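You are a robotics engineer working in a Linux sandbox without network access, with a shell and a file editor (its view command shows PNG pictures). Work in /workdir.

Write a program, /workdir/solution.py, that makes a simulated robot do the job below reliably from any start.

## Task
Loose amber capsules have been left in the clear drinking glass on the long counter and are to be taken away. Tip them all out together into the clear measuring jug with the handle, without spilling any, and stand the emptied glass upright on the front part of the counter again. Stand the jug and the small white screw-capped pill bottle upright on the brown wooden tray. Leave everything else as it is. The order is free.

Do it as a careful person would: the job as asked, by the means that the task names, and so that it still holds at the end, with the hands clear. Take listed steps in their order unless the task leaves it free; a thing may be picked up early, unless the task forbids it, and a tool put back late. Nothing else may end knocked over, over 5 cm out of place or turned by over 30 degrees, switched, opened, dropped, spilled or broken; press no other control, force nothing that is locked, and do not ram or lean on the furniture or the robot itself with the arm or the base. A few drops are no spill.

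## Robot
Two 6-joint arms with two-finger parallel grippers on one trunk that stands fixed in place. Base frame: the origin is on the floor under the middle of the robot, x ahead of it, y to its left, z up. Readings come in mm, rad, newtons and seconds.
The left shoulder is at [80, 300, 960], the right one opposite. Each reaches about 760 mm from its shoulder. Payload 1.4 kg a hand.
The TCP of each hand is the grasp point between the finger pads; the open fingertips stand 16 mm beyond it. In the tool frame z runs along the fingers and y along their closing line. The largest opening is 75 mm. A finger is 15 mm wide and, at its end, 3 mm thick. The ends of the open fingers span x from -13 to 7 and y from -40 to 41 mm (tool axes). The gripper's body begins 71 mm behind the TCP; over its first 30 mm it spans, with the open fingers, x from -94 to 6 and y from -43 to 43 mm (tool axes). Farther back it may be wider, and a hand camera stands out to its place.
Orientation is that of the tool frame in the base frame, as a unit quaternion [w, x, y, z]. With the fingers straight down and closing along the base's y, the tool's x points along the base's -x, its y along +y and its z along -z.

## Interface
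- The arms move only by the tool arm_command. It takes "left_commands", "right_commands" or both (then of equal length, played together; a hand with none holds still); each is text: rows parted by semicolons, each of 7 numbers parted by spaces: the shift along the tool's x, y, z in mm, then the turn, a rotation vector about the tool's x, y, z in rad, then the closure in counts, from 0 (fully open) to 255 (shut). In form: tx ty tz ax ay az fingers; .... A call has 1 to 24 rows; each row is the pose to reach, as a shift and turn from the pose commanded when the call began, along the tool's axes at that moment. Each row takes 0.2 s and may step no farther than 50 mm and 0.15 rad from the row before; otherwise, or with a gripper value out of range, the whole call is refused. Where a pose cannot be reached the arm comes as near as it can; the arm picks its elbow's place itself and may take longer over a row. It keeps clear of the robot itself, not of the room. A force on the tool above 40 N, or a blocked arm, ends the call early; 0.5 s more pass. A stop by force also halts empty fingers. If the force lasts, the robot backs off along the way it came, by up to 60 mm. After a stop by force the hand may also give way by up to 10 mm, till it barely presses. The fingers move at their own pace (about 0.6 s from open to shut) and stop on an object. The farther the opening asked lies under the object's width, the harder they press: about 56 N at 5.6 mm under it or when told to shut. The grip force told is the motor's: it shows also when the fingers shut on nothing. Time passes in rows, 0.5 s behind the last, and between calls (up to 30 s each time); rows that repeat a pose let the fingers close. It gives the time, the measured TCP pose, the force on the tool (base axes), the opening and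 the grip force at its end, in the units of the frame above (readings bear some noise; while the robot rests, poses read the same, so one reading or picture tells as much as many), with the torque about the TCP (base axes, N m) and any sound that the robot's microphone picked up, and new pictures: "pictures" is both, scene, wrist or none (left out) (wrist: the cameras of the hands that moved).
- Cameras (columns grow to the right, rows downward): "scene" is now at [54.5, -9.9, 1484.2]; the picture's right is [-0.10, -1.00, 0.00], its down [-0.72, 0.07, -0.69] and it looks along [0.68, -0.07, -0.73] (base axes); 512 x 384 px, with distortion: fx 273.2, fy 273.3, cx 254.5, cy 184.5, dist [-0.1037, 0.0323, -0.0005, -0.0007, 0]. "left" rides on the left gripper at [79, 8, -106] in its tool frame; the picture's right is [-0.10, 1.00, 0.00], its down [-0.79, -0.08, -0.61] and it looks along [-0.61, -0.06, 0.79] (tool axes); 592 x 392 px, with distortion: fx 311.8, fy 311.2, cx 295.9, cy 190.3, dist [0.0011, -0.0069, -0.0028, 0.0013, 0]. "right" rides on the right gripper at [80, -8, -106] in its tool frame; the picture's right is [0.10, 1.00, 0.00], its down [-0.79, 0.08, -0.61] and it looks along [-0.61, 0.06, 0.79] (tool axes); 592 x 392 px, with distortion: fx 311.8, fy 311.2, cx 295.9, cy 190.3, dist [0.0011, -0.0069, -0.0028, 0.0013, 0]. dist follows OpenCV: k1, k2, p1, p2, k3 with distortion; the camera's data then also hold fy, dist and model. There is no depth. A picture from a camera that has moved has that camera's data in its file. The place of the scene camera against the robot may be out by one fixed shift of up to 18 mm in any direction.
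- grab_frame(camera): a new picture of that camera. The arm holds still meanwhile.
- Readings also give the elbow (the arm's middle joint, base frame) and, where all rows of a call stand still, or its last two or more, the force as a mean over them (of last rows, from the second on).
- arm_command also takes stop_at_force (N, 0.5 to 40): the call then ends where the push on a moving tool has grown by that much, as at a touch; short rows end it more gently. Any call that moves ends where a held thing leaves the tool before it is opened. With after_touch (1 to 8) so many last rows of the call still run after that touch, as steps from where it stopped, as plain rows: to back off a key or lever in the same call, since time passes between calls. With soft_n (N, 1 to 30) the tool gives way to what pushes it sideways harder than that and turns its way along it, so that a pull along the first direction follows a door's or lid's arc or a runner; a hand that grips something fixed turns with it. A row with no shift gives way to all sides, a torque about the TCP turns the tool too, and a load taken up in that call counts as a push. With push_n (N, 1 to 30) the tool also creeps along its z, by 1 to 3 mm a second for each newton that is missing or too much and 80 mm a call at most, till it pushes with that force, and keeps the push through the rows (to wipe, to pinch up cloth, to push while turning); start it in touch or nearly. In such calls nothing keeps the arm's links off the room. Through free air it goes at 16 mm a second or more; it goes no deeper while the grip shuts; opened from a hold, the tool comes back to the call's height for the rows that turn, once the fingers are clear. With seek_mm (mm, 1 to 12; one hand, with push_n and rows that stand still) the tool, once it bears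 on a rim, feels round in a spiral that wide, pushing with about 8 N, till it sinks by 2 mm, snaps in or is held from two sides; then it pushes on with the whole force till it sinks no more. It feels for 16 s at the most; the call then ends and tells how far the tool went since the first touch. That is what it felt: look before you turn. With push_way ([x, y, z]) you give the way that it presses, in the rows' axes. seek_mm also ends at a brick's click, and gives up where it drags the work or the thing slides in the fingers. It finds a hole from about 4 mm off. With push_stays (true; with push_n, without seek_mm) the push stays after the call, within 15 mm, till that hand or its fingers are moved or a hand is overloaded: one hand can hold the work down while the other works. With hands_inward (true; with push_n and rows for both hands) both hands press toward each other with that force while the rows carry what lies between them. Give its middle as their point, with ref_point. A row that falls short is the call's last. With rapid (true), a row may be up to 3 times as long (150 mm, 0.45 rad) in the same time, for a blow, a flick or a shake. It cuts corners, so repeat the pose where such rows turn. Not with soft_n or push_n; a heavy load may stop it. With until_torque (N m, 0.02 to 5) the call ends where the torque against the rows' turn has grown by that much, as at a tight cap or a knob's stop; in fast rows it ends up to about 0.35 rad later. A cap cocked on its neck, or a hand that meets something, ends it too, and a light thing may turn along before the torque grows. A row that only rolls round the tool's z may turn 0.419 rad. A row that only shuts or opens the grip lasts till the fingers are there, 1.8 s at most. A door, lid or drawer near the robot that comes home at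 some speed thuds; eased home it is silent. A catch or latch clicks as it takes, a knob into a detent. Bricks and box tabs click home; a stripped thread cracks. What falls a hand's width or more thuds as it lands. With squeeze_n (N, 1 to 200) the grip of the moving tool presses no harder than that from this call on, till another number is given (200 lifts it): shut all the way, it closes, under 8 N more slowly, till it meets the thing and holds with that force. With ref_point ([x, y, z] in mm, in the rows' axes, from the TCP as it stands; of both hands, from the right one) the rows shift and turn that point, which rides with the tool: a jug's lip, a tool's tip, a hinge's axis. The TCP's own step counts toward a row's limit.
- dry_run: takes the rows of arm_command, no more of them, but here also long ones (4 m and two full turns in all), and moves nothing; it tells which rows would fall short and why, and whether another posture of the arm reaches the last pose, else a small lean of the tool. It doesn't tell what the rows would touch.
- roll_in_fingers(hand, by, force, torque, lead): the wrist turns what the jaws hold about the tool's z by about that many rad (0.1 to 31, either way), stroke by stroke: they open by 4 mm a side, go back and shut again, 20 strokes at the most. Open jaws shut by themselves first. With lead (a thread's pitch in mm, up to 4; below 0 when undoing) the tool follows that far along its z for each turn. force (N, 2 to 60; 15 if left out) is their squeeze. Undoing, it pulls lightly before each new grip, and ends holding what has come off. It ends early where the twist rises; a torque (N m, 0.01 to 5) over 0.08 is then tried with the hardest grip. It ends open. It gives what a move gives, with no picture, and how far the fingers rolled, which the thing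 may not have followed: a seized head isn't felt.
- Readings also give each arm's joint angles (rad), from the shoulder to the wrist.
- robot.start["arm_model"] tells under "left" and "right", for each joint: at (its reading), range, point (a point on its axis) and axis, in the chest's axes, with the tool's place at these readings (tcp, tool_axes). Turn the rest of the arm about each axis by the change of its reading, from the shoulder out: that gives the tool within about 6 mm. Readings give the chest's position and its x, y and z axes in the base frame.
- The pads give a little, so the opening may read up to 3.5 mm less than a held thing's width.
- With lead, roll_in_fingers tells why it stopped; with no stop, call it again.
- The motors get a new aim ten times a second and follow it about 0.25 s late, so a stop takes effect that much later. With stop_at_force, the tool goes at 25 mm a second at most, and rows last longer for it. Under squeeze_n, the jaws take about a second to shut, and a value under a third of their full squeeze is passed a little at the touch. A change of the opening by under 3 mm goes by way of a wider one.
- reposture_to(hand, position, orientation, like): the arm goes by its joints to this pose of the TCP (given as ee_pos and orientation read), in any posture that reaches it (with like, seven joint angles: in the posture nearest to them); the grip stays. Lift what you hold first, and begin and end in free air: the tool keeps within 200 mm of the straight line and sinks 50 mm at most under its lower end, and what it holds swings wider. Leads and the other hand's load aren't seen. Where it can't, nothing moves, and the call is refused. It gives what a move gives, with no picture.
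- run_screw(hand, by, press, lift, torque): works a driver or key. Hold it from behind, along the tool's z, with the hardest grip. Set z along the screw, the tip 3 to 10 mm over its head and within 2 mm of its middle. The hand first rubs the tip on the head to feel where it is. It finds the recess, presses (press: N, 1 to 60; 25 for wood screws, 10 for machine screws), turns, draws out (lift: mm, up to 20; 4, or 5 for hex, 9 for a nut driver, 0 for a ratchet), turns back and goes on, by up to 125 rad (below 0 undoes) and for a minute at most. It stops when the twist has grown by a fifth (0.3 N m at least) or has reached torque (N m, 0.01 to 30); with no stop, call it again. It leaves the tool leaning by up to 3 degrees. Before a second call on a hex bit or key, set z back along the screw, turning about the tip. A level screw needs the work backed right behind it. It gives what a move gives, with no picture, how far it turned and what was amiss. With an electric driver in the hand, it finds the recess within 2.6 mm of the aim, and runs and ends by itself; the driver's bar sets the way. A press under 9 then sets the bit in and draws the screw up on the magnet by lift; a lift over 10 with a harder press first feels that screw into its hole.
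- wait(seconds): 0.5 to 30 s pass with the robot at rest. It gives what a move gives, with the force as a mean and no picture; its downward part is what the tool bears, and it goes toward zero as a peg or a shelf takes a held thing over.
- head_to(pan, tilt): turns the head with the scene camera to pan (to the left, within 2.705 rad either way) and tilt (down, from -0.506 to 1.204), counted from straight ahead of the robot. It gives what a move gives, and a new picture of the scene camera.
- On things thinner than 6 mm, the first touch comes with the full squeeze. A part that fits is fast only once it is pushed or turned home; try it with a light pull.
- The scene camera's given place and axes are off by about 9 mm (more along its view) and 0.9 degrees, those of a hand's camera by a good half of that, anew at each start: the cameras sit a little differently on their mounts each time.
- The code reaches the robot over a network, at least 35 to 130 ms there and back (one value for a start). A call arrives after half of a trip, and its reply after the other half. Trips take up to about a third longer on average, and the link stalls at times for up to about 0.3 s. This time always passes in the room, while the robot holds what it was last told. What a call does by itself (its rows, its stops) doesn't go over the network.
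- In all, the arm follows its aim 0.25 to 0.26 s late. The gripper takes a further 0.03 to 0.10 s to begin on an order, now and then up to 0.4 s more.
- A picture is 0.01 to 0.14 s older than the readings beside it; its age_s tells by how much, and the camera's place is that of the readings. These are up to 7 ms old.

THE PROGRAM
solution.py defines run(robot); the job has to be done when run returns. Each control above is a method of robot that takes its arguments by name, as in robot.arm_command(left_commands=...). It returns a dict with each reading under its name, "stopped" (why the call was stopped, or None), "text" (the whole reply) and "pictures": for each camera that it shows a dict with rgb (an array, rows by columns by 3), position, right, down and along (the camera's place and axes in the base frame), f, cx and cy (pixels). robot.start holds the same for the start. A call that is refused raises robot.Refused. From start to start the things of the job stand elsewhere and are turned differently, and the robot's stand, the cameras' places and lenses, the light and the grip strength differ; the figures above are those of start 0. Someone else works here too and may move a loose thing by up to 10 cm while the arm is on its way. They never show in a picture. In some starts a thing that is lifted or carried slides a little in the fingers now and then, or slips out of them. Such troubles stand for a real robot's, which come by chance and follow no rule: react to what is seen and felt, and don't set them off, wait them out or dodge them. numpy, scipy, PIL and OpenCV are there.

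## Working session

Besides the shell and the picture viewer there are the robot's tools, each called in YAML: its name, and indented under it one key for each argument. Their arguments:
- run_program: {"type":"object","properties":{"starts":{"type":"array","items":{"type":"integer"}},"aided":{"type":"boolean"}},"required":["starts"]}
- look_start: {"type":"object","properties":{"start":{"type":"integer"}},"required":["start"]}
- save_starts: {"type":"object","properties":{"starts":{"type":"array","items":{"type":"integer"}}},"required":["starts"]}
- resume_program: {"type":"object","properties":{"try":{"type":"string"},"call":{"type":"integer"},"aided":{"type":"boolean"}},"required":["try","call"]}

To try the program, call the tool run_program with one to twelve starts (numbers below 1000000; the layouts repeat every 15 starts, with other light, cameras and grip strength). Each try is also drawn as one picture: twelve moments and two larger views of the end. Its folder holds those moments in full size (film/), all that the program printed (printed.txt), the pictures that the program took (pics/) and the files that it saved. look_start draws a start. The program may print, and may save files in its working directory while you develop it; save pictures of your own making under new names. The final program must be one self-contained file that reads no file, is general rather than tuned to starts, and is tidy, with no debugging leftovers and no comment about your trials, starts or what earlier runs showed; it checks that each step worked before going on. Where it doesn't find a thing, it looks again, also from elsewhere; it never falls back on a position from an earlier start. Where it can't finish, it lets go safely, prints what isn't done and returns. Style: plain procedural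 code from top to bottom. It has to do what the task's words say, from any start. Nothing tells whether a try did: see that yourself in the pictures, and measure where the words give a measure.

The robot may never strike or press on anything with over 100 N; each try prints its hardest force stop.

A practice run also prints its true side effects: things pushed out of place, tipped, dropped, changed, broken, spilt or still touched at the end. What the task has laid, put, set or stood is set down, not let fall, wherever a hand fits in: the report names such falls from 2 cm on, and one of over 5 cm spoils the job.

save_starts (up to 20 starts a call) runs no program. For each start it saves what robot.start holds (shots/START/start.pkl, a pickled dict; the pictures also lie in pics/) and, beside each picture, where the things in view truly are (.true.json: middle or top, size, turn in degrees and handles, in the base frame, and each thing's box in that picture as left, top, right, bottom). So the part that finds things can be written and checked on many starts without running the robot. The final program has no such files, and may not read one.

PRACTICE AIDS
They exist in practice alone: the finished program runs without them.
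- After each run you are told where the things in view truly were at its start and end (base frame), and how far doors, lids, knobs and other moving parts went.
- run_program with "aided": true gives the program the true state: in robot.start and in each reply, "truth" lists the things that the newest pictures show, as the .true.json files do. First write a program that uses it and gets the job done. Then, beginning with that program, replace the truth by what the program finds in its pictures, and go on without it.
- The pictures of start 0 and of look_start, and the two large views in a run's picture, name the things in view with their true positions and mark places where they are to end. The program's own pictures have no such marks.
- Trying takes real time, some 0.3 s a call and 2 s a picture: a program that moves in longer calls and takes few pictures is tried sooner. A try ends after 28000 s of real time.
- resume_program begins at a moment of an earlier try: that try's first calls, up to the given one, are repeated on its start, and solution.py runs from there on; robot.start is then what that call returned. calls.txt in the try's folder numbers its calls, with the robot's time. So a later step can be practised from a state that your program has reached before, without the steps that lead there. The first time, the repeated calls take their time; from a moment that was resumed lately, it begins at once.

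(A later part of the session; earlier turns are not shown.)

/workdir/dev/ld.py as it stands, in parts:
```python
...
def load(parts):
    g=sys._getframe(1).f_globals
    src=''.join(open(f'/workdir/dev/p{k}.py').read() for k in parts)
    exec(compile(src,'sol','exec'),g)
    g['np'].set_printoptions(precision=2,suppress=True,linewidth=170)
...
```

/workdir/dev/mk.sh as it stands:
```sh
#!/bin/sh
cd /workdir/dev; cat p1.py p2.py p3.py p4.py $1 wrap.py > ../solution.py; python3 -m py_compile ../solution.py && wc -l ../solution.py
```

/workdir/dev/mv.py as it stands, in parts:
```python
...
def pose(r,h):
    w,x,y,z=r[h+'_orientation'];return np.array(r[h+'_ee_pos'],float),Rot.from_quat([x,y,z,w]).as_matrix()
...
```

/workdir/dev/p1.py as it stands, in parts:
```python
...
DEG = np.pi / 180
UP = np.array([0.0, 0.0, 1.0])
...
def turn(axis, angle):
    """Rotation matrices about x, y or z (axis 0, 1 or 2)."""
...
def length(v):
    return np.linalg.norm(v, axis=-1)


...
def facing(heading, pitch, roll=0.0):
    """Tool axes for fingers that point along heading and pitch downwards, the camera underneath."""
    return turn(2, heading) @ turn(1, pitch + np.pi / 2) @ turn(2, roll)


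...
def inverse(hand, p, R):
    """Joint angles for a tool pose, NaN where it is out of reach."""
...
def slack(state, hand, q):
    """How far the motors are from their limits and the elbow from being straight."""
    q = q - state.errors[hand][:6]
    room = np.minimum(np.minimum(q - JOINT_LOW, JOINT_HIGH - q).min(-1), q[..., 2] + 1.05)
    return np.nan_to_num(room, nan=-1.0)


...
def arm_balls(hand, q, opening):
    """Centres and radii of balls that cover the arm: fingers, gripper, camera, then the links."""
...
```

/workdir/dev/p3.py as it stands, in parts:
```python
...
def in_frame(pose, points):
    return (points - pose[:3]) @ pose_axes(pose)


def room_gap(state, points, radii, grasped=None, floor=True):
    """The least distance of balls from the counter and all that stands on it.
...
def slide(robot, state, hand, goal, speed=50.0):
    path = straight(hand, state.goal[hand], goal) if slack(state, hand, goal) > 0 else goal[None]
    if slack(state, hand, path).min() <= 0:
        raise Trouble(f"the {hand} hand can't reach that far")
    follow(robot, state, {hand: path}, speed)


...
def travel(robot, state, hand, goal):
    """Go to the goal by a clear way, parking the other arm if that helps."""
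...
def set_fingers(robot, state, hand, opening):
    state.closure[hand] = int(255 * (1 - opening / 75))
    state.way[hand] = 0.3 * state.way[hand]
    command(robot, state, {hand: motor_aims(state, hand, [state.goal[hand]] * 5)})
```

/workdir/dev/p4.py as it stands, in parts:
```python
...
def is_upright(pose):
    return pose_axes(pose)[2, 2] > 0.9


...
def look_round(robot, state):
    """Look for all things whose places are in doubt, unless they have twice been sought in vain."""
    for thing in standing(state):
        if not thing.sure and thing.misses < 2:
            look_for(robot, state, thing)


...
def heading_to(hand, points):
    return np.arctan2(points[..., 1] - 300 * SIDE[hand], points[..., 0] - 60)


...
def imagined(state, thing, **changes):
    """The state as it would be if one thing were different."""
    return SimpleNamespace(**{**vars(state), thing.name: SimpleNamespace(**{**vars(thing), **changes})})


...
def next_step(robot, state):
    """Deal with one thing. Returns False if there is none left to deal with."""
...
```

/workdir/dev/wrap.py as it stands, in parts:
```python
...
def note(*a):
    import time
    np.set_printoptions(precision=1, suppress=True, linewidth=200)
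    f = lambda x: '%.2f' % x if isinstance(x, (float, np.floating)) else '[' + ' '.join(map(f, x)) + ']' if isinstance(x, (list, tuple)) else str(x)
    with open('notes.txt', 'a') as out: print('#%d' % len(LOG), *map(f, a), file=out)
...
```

```bash
cd /workdir; grep -v "other\|lag" runs/011_start114/notes.txt | cut -c1-150 | sed -n '1,200p' | awk '/found bottle/{f=1} f' | head -50
```

```text
#47 found bottle [474.9 400.1 861.4] 0.00
#47    glass [ 0.3 -0.9 -1.9] 0.25 1.05
#49    glass [-0.1 -0.4 -1.1] 0.26 2.07
#49 found glass [425.2 287.6 858.9] 0.00
#49 pick bottle left [ 1.  -0.3  0. ] [ 24.    9.7  39.  -10.5 -33.7  23.7] 13.33
#52    bottle [-2.8 -1.7 -1.1] 0.39 1.00
#52    glass [-2.1  4.9 -0.1] 0.27 0.74
#56    bottle [-0.1  1.5 -1.2] 0.26 2.00
#56    glass [-1.4  3.6  3.3] 0.17 1.61
#56   final [472.  399.9 859.1] [-2.9 -0.2 -2.3]
#58   miss [ 0.7 -0.3  1.2]
#59   miss [-1.5 -1.  -1.9]
#60   width 51.30 55.30
#61   width 51.30 lift miss [-0.  -0.8 -3. ]
#63 hold bottle [-0.8  0.   2. ] [0.1 1.4] 1.14 0.18 0.19
#63 put bottle left [ 427.4 -222.8  867.8] [ 0.6 -0.8  0. ] [-54.9  47.  -18.2   2.1  -0.    0. ] 14.58
#74 hold bottle [ 3.9 -0.   5.2] [-0.3 -0. ] 0.98 0.19 0.29
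#74   align [ 1.2  1.2 -0. ] 0.37 0.34
#74    tray [-3.1  2.3 -1.9] 0.51 1.45
#74    jug [-2.  -2.3  0.5] 0.22 1.79
#74   hover [ 7.9 -3.4 51.2]
#82   down [ 423.8 -220.7  865.9] [ 2.3 -2.4  5.6] [1.40 -2.50 -0.20]
#86    bottle [0.7 3.3 2.4] 0.42 1.00
#89    bottle [ 0.4 -0.1 -0.8] 0.43 2.00
#89 found bottle [ 427.3 -219.9  869.3] -38.34
#89    tray [ 3.3 -2.8  2.4] 0.58 1.32
#89 found tray [ 458.8 -296.2  861.3] 113.43
#89    jug [-0.4  0.3  2. ] 0.28 1.02
#91    jug [ 0.1 -0.2  0.2] 0.27 1.99
#91 handle 285.00 0.17 0.15
#93    jug [-0.1 -0.1  0. ] 0.23 2.91
#93 handle 201.00 0.15 0.14
#95    jug [-0.2 -0.5  0.5] 0.24 3.86
#95 handle 201.00 0.16 0.10
#95 found jug [ 488.  -379.7  869.9] 201.00
#95    bottle [-0.5  0.1  0.4] 0.43 3.45
#95 found bottle [ 426.7 -219.8  869.7] -38.34
#95    glass [-1.3  1.5  2.5] 0.00 0.00
#97    glass [-1.6  0.5  4.3] 0.25 1.00
#99    glass [ 1.8 -0.3 -3.4] 0.25 2.00
#99 found glass [425.4 287.8 859.8] 0.00
```

View /workdir/runs/011_start114/film.png

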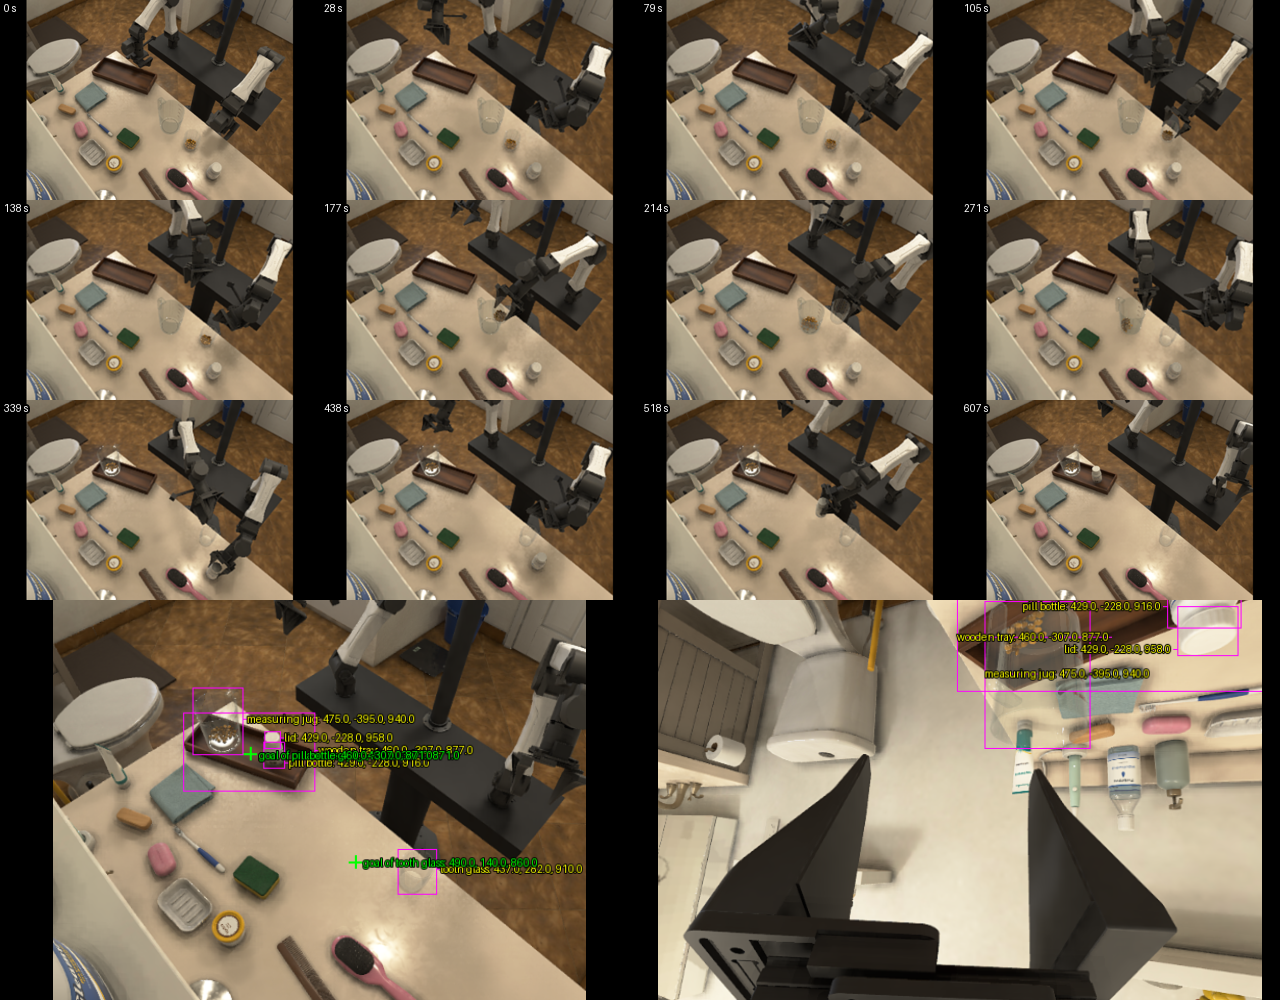

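```bash
cd /workdir/dev; cat > stage.py <<'EOF'

# ---- dev: push the bottle over, then let the program recover
_work, _in_place, _ahead = work, is_in_place, is_pour_ahead
def work(robot, state):
    global is_in_place, is_pour_ahead
    state.poured = state.emptied = True
    B = state.bottle
    look_round(robot, state)
    rng = np.random.default_rng(int(abs(state.errors["left"][0]) * 1e7))
    for rnd in range(3):
        done = False
        for attempt in range(200):
            psi = rng.uniform(0, 2 * np.pi); d = turn(2, psi)[:, 0]
            land = B.pose[:3] + 80 * d
            x = in_frame(state.counter, land)[0]
            if not 60 < x < 215 or length(land[:2] - state.glass.pose[:2]) < 100 or length(land[:2] - state.jug.pose[:2]) < 140: continue
            hand = "left" if B.pose[1] > 0 else "right"
            R = facing(heading_to(hand, B.pose), rng.uniform(40, 60) * DEG)
            q = inverse(hand, B.pose[:3] + np.array([-55 * d + 150 * UP, -55 * d + 98 * UP, 22 * d + 98 * UP, 22 * d + 160 * UP]), R)
            if slack(state, hand, q).min() < 0.05 or room_gap(imagined(state, B, hand=hand), *arm_balls(hand, q, 75)).min() < 10: continue
            try:
                travel(robot, state, hand, q[0]); set_fingers(robot, state, hand, 5)
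                for g in q[1:]: slide(robot, state, hand, g, 60.0)
                set_fingers(robot, state, hand, 75)
            except Trouble as t:
                print("stage", t)
            done = True
            break
        print("round", rnd, "pushed", done, round(psi / DEG)); note("ROUND", rnd, psi / DEG)
        B.sure, B.tries, state.views = False, 0, []
        last = rnd == 2
        is_in_place = lambda state, thing: thing is not B or (_in_place(state, B) if last else is_upright(B.pose))
        is_pour_ahead = lambda state: not last
        for step in range(8):
            try:
                if not next_step(robot, state): break
            except (Trouble, robot.Refused) as t:
                print("Trying again:", t); note("TROUBLE", t); state.troubles += 1
        print("  picks", B.tries, "upright", is_upright(B.pose), B.sure)
        if not is_upright(B.pose): break
EOF
./mk.sh stage.py; OMP_NUM_THREADS=1 python3 - <<'EOF'
import pickle
st,log,T=pickle.load(open('/workdir/runs/011_start114/log.pkl','rb'))
for k,(n,kw,r) in enumerate(log[:14]):
    print(k,n,[(t['centre'],t['tilt']) for t in r.get('truth',[]) if 'pill' in t['name']],end='; ')
EOF
```

```text
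1676 ../solution.py
0 arm_command [([489.0, 393.0, 908.0], 0)]; 1 reposture_to [([489.0, 393.0, 908.0], 0)]; 2 reposture_to [([489.0, 393.0, 908.0], 0)]; 3 reposture_to [([489.0, 393.0, 908.0], 0)]; 4 reposture_to [([489.0, 393.0, 908.0], 0)]; 5 grab_frame [([489.0, 393.0, 908.0], 0)]; 6 grab_frame [([489.0, 393.0, 908.0], 0)]; 7 arm_command [([489.0, 393.0, 908.0], 0)]; 8 reposture_to [([489.0, 393.0, 908.0], 0)]; 9 reposture_to [([489.0, 393.0, 908.0], 0)]; 10 arm_command [([489.0, 393.0, 908.0], 0)]; 11 grab_frame [([489.0, 393.0, 908.0], 0)]; 12 grab_frame [([489.0, 393.0, 908.0], 0)]; 13 arm_command [([489.0, 393.0, 908.0], 0)]; 
```

run_program:
  starts: [120,122,124,126,127,131]
  aided: true

```text
start 120: the program ran to its end; ended at 249 s after 104 calls; force stops 0; side effects: none; picture: runs/012_start120/film.png
truly, at the start (base frame, mm): tooth glass middle [540.0, 190.0, 910.0], turned -90.0 degrees; measuring jug middle [557.0, 21.0, 932.0], turned -107.0 degrees; counter front top [540.0, 90.0, 860.0], turned -90.0 degrees; wooden tray middle [503.0, -324.0, 877.0], turned -80.0 degrees; pill bottle middle [452.0, 252.0, 908.0], turned -124.0 degrees; hairbrush middle [711.0, 320.0, 880.0], turned -85.0 degrees; right counter door middle [440.0, -315.0, 477.0], turned to 0.0 degrees (shut 0.0, open 100.0); face cloth middle [740.0, -367.0, 871.0]; counter top drawer middle [650.0, 90.0, 698.0], slid to 0.0 (shut 0.0, open 430.0)
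truly, at the end (base frame, mm): tooth glass middle [540.0, 190.0, 910.0], turned -90.0 degrees; measuring jug middle [557.0, 21.0, 932.0], turned -107.0 degrees; wooden tray middle [503.0, -324.0, 877.0], turned -80.0 degrees; pill bottle middle [487.0, -217.0, 916.0], turned 128.0 degrees; lid middle [487.0, -217.0, 958.0], turned 128.0 degrees
truly, parts that move: right counter door turns from 0 (shut) to 100 (open) degrees: 0 at the start, 0 to 0 on the way, 0 at the end; counter top drawer slides from 0 (shut) to 430 (open) mm: 0 at the start, 0 to 0 on the way, 0 at the end; hair dryer switch slides from 0 (shut) to 14 (open) mm: -0 at the start, -0 to -0 on the way, -0 at the end; left counter door turns from 0 (shut) to 100 (open) degrees: 0 at the start, 0 to 0 on the way, 0 at the end
round 0 pushed True 31
  picks 0 upright True True
round 1 pushed True 78
  picks 0 upright True True
round 2 pushed True 64
  picks 1 upright True True
All done.
real 658 s, cpu 116 s

start 122: the program ran to its end; ended at 714 s after 324 calls; force stops 0; side effects: fish oil tipped; picture: runs/012_start122/film.png
truly, at the start (base frame, mm): tooth glass middle [591.0, 209.0, 910.0], turned -105.0 degrees; measuring jug middle [618.0, 65.0, 932.0], turned -18.0 degrees; counter front top [590.0, 90.0, 860.0], turned -90.0 degrees; wooden tray middle [588.0, -234.0, 877.0], turned -91.0 degrees; pill bottle middle [621.0, 325.0, 908.0], turned 65.0 degrees; lid middle [621.0, 325.0, 950.0], turned 65.0 degrees; hairbrush middle [761.0, 320.0, 880.0], turned -85.0 degrees; face cloth middle [790.0, -367.0, 871.0]; counter top drawer middle [700.0, 90.0, 698.0], slid to 0.0 (shut 0.0, open 430.0); right counter door middle [490.0, -315.0, 477.0],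 turned to 0.0 degrees (shut 0.0, open 100.0)
truly, at the end (base frame, mm): tooth glass middle [591.0, 209.0, 910.0], turned -105.0 degrees; measuring jug middle [618.0, 65.0, 932.0], turned -18.0 degrees; counter front top [590.0, 90.0, 860.0], turned -90.0 degrees; wooden tray middle [588.0, -234.0, 877.0], turned -91.0 degrees; pill bottle middle [532.0, 342.0, 886.0], turned -161.0 degrees; lid middle [546.0, 302.0, 886.0], turned -161.0 degrees
truly, parts that move: counter top drawer slides from 0 (shut) to 430 (open) mm: 0 at the start, 0 to 0 on the way, 0 at the end; right counter door turns from 0 (shut) to 100 (open) degrees: 0 at the start, 0 to 0 on the way, 0 at the end; make-up mirror glass turns from -60 (shut) to 60 (open) degrees: -0 at the start, -0 to -0 on the way, -0 at the end; hair dryer switch slides from 0 (shut) to 14 (open) mm: -0 at the start, -0 to -0 on the way, -0 at the end; left counter door turns from 0 (shut) to 100 (open) degrees: 0 at the start, 0 to 0 on the way, 0 at the end
round 0 pushed True 123
  picks 0 upright True True
round 1 pushed True 122
  picks 1 upright True True
round 2 pushed True 105
  picks 8 upright True False
Not done: the bottle isn't seen standing in its place
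real 1325 s, cpu 179 s

start 124: the program ran to its end; ended at 392 s after 157 calls; force stops 0; side effects: none; picture: runs/012_start124/film.png
truly, at the start (base frame, mm): tooth glass middle [589.0, 173.0, 910.0], turned -149.0 degrees; measuring jug middle [552.0, 29.0, 932.0], turned -171.0 degrees; counter front top [540.0, 90.0, 860.0], turned -90.0 degrees; wooden tray middle [567.0, -293.0, 877.0], turned 92.0 degrees; pill bottle middle [446.0, 377.0, 908.0], turned -138.0 degrees; lid middle [446.0, 377.0, 950.0], turned -138.0 degrees; face cloth middle [740.0, -367.0, 871.0]; right counter door middle [440.0, -315.0, 477.0], turned to 0.0 degrees (shut 0.0, open 100.0); hairbrush middle [711.0, 320.0, 880.0], turned -85.0 degrees; toothbrush middle [805.0, -195.0, 868.0], turned -84.0 degrees; sponge middle [750.0, -30.0, 876.0]; counter top drawer middle [650.0, 90.0, 698.0], slid to 0.0 (shut 0.0, open 430.0)
truly, at the end (base frame, mm): tooth glass middle [589.0, 173.0, 910.0], turned -149.0 degrees; measuring jug middle [495.0, 12.0, 932.0], turned -171.0 degrees; counter front top [540.0, 90.0, 860.0], turned -90.0 degrees; wooden tray middle [567.0, -293.0, 877.0], turned 92.0 degrees; pill bottle middle [488.0, 134.0, 908.0], turned -98.0 degrees; lid middle [488.0, 134.0, 950.0], turned -98.0 degrees
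truly, parts that move: right counter door turns from 0 (shut) to 100 (open) degrees: 0 at the start, 0 to 0 on the way, 0 at the end; counter top drawer slides from 0 (shut) to 430 (open) mm: 0 at the start, 0 to 0 on the way, 0 at the end; hair dryer switch slides from 0 (shut) to 14 (open) mm: -0 at the start, -0 to -0 on the way, -0 at the end; left counter door turns from 0 (shut) to 100 (open) degrees: 0 at the start, 0 to 0 on the way, 0 at the end; make-up mirror glass turns from -60 (shut) to 60 (open) degrees: -0 at the start, -0 to -0 on the way, -0 at the end; counter middle drawer slides from 0 (shut) to 430 (open) mm: 0 at the start, 0 to 0 on the way, 0 at the end
round 0 pushed True 300
  picks 0 upright True True
round 1 pushed True 306
  picks 2 upright True True
round 2 pushed False 319
Trying again: the way to the bottle is no longer clear
Trying again: the right arm has no clear way
Trying again: the right arm has no clear way
Trying again: the right arm has no clear way
Trying again: the right arm has no clear way
Trying again: the right arm has no clear way
Trying again: the right arm has no clear way
Trying again: the right arm has no clear way
  picks 2 upright True False
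Not done: the bottle isn't seen standing in its place
real 910 s, cpu 174 s

start 126: the program ran to its end; ended at 477 s after 224 calls; force stops 0; side effects: none; picture: runs/012_start126/film.png
truly, at the start (base frame, mm): tooth glass middle [560.0, 193.0, 910.0], turned 105.0 degrees; measuring jug middle [531.0, 0.0, 932.0], turned -34.0 degrees; counter front top [540.0, 90.0, 860.0], turned -90.0 degrees; wooden tray middle [550.0, -337.0, 877.0], turned 99.0 degrees; pill bottle middle [547.0, 338.0, 908.0], turned -82.0 degrees; lid middle [547.0, 338.0, 950.0], turned -82.0 degrees; hairbrush middle [711.0, 320.0, 880.0], turned -85.0 degrees; face cloth middle [740.0, -367.0, 871.0]; counter top drawer middle [650.0, 90.0, 698.0], slid to 0.0 (shut 0.0, open 430.0); right counter door middle [440.0, -315.0, 477.0], turned to 0.0 degrees (shut 0.0, open 100.0); toothbrush middle [805.0, -195.0, 868.0], turned -84.0 degrees; comb middle [815.0, 210.0, 862.0], turned -98.0 degrees; sponge middle [750.0, -30.0, 876.0]
truly, at the end (base frame, mm): tooth glass middle [560.0, 193.0, 910.0], turned 105.0 degrees; measuring jug middle [531.0, 0.0, 932.0], turned -34.0 degrees; counter front top [540.0, 90.0, 860.0], turned -90.0 degrees; wooden tray middle [550.0, -337.0, 877.0], turned 99.0 degrees; pill bottle middle [488.0, 334.0, 908.0], turned -64.0 degrees; lid middle [488.0, 334.0, 950.0], turned -64.0 degrees
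truly, parts that move: counter top drawer slides from 0 (shut) to 430 (open) mm: 0 at the start, 0 to 0 on the way, 0 at the end; right counter door turns from 0 (shut) to 100 (open) degrees: 0 at the start, 0 to 0 on the way, 0 at the end; hair dryer switch slides from 0 (shut) to 14 (open) mm: -0 at the start, -0 to -0 on the way, -0 at the end; left counter door turns from 0 (shut) to 100 (open) degrees: 0 at the start, 0 to 0 on the way, 0 at the end; make-up mirror glass turns from -60 (shut) to 60 (open) degrees: -0 at the start, -0 to -0 on the way, -0 at the end
round 0 pushed True 336
Trying again: the bottle isn't seen where it was
Trying again: the bottle isn't seen where it was
  picks 4 upright True True
round 1 pushed True 260
  picks 0 upright True True
round 2 pushed True 75
Trying again: the bottle isn't seen where it was
Trying again: the left hand doesn't get to its place
Trying again: the left hand doesn't get to its place
Trying again: the left hand doesn't get to its place
Trying again: the left hand doesn't get to its place
Trying again: the left hand doesn't get to its place
Trying again: the left hand doesn't get to its place
Trying again: the left hand doesn't get to its place
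  picks 8 upright False True
Not done: the bottle isn't seen standing in its place
real 1005 s, cpu 153 s

start 127: the program ran to its end; ended at 324 s after 140 calls; force stops 0; side effects: none; picture: runs/012_start127/film.png
truly, at the start (base frame, mm): tooth glass middle [487.0, 139.0, 910.0], turned -3.0 degrees; measuring jug middle [506.0, 11.0, 932.0], turned 171.0 degrees; counter front top [490.0, 90.0, 860.0], turned -90.0 degrees; wooden tray middle [470.0, -305.0, 877.0], turned -74.0 degrees; pill bottle middle [431.0, 411.0, 908.0], turned 3.0 degrees; lid middle [431.0, 411.0, 950.0], turned 3.0 degrees; hairbrush middle [661.0, 320.0, 880.0], turned -85.0 degrees; counter top drawer middle [600.0, 90.0, 698.0], slid to 0.0 (shut 0.0, open 430.0); comb middle [765.0, 210.0, 862.0], turned -98.0 degrees; face cloth middle [690.0, -367.0, 871.0]; right counter door middle [390.0, -315.0, 477.0], turned to 0.0 degrees (shut 0.0, open 100.0); hair dryer switch middle [789.0, 486.0, 907.0], slid to -0.0 (shut 0.0, open 14.0); sponge middle [700.0, -30.0, 876.0]
truly, at the end (base frame, mm): tooth glass middle [487.0, 139.0, 910.0], turned -3.0 degrees; measuring jug middle [506.0, 11.0, 932.0], turned 171.0 degrees; counter front top [490.0, 90.0, 860.0], turned -90.0 degrees; wooden tray middle [470.0, -305.0, 877.0], turned -74.0 degrees; pill bottle middle [450.0, -232.0, 916.0], turned -141.0 degrees; lid middle [450.0, -232.0, 958.0], turned -141.0 degrees
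truly, parts that move: counter top drawer slides from 0 (shut) to 430 (open) mm: 0 at the start, 0 to 0 on the way, 0 at the end; right counter door turns from 0 (shut) to 100 (open) degrees: 0 at the start, 0 to 0 on the way, 0 at the end; hair dryer switch slides from 0 (shut) to 14 (open) mm: -0 at the start, -0 to -0 on the way, -0 at the end; left counter door turns from 0 (shut) to 100 (open) degrees: 0 at the start, 0 to 0 on the way, 0 at the end
round 0 pushed True 317
  picks 0 upright True True
round 1 pushed True 57
  picks 0 upright True True
round 2 pushed True 77
  picks 2 upright True True
All done.
real 750 s, cpu 126 s

start 131: the program ran to its end; ended at 824 s after 387 calls; force stops 0; side effects: none; picture: runs/012_start131/film.png
truly, at the start (base frame, mm): tooth glass middle [426.0, 201.0, 910.0], turned 68.0 degrees; measuring jug middle [478.0, 53.0, 932.0], turned -4.0 degrees; counter front top [490.0, 90.0, 860.0], turned -90.0 degrees; wooden tray middle [445.0, -229.0, 877.0], turned -76.0 degrees; pill bottle middle [458.0, 346.0, 908.0], turned 33.0 degrees; lid middle [458.0, 346.0, 950.0], turned 33.0 degrees; hairbrush middle [661.0, 320.0, 880.0], turned -85.0 degrees; face cloth middle [690.0, -367.0, 871.0]; counter top drawer middle [600.0, 90.0, 698.0], slid to 0.0 (shut 0.0, open 430.0); right counter door middle [390.0, -315.0, 477.0], turned to 0.0 degrees (shut 0.0, open 100.0)
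truly, at the end (base frame, mm): tooth glass middle [426.0, 201.0, 910.0], turned 68.0 degrees; measuring jug middle [478.0, 53.0, 932.0], turned -4.0 degrees; counter front top [490.0, 90.0, 860.0], turned -90.0 degrees; wooden tray middle [445.0, -229.0, 877.0], turned -76.0 degrees; pill bottle middle [441.0, -207.0, 916.0], turned -133.0 degrees; lid middle [441.0, -207.0, 958.0], turned -133.0 degrees
truly, parts that move: counter top drawer slides from 0 (shut) to 430 (open) mm: 0 at the start, 0 to 0 on the way, 0 at the end; right counter door turns from 0 (shut) to 100 (open) degrees: 0 at the start, 0 to 0 on the way, 0 at the end; hair dryer switch slides from 0 (shut) to 14 (open) mm: -0 at the start, -0 to -0 on the way, -0 at the end; left counter door turns from 0 (shut) to 100 (open) degrees: 0 at the start, 0 to 0 on the way, 0 at the end
round 0 pushed True 51
  picks 2 upright True True
round 1 pushed True 22
Trying again: stopped in row 10 (left hand): the held thing left the tool; the commanded pose is now the measured one
  picks 4 upright True True
round 2 pushed True 304
  picks 3 upright True True
All done.
real 1526 s, cpu 193 s
```

```bash
cd /workdir; ls; ls dev; wc -l dev/p?.py; ls runs | tail -30
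```

```text
__pycache__
dev
pics
runs
shots
solution.py
start0
tmp
__pycache__
ba1.py
ba2.py
ba3.py
cal.py
cal2.py
cam.py
ed.py
edg.py
exp1.py
k2.py
kin.py
ld.py
mk.sh
mkcases.py
mock.py
mont.py
mv.py
p1.bak
p1.py
p2.bak
p2.py
p3.bak
p3.py
p4.bak
p4.py
resume.py
stage.py
t1.py
t10.py
t11.py
t12.py
t13.py
t14.py
t15.py
t16.py
t17.py
t18.py
t19.py
t2.py
t20.py
t21.py
t22.py
t23.py
t24.py
t25.py
t26.py
t27.py
t28.py
t29.py
t3.py
t30.py
t31.py
t32.py
t33.py
t34.py
t35.py
t36.py
t37.py
t38.py
t39.py
t4.py
t40.py
t41.py
t42.py
t43.py
t44.py
t45.py
t46.py
t47.py
t5.py
t6.py
t7.py
t8.py
tc.py
wrap.py
  359 dev/p1.py
  189 dev/p2.py
  255 dev/p3.py
  791 dev/p4.py
 1594 total
008_start5
008_start7
008_start8
009_start10
009_start11
009_start12
009_start14
009_start2
009_start4
009_start5
009_start6
010_start103
010_start104
010_start105
010_start106
010_start107
010_start108
010_start109
010_start110
010_start111
010_start112
010_start113
010_start114
011_start114
012_start120
012_start122
012_start124
012_start126
012_start127
012_start131
```

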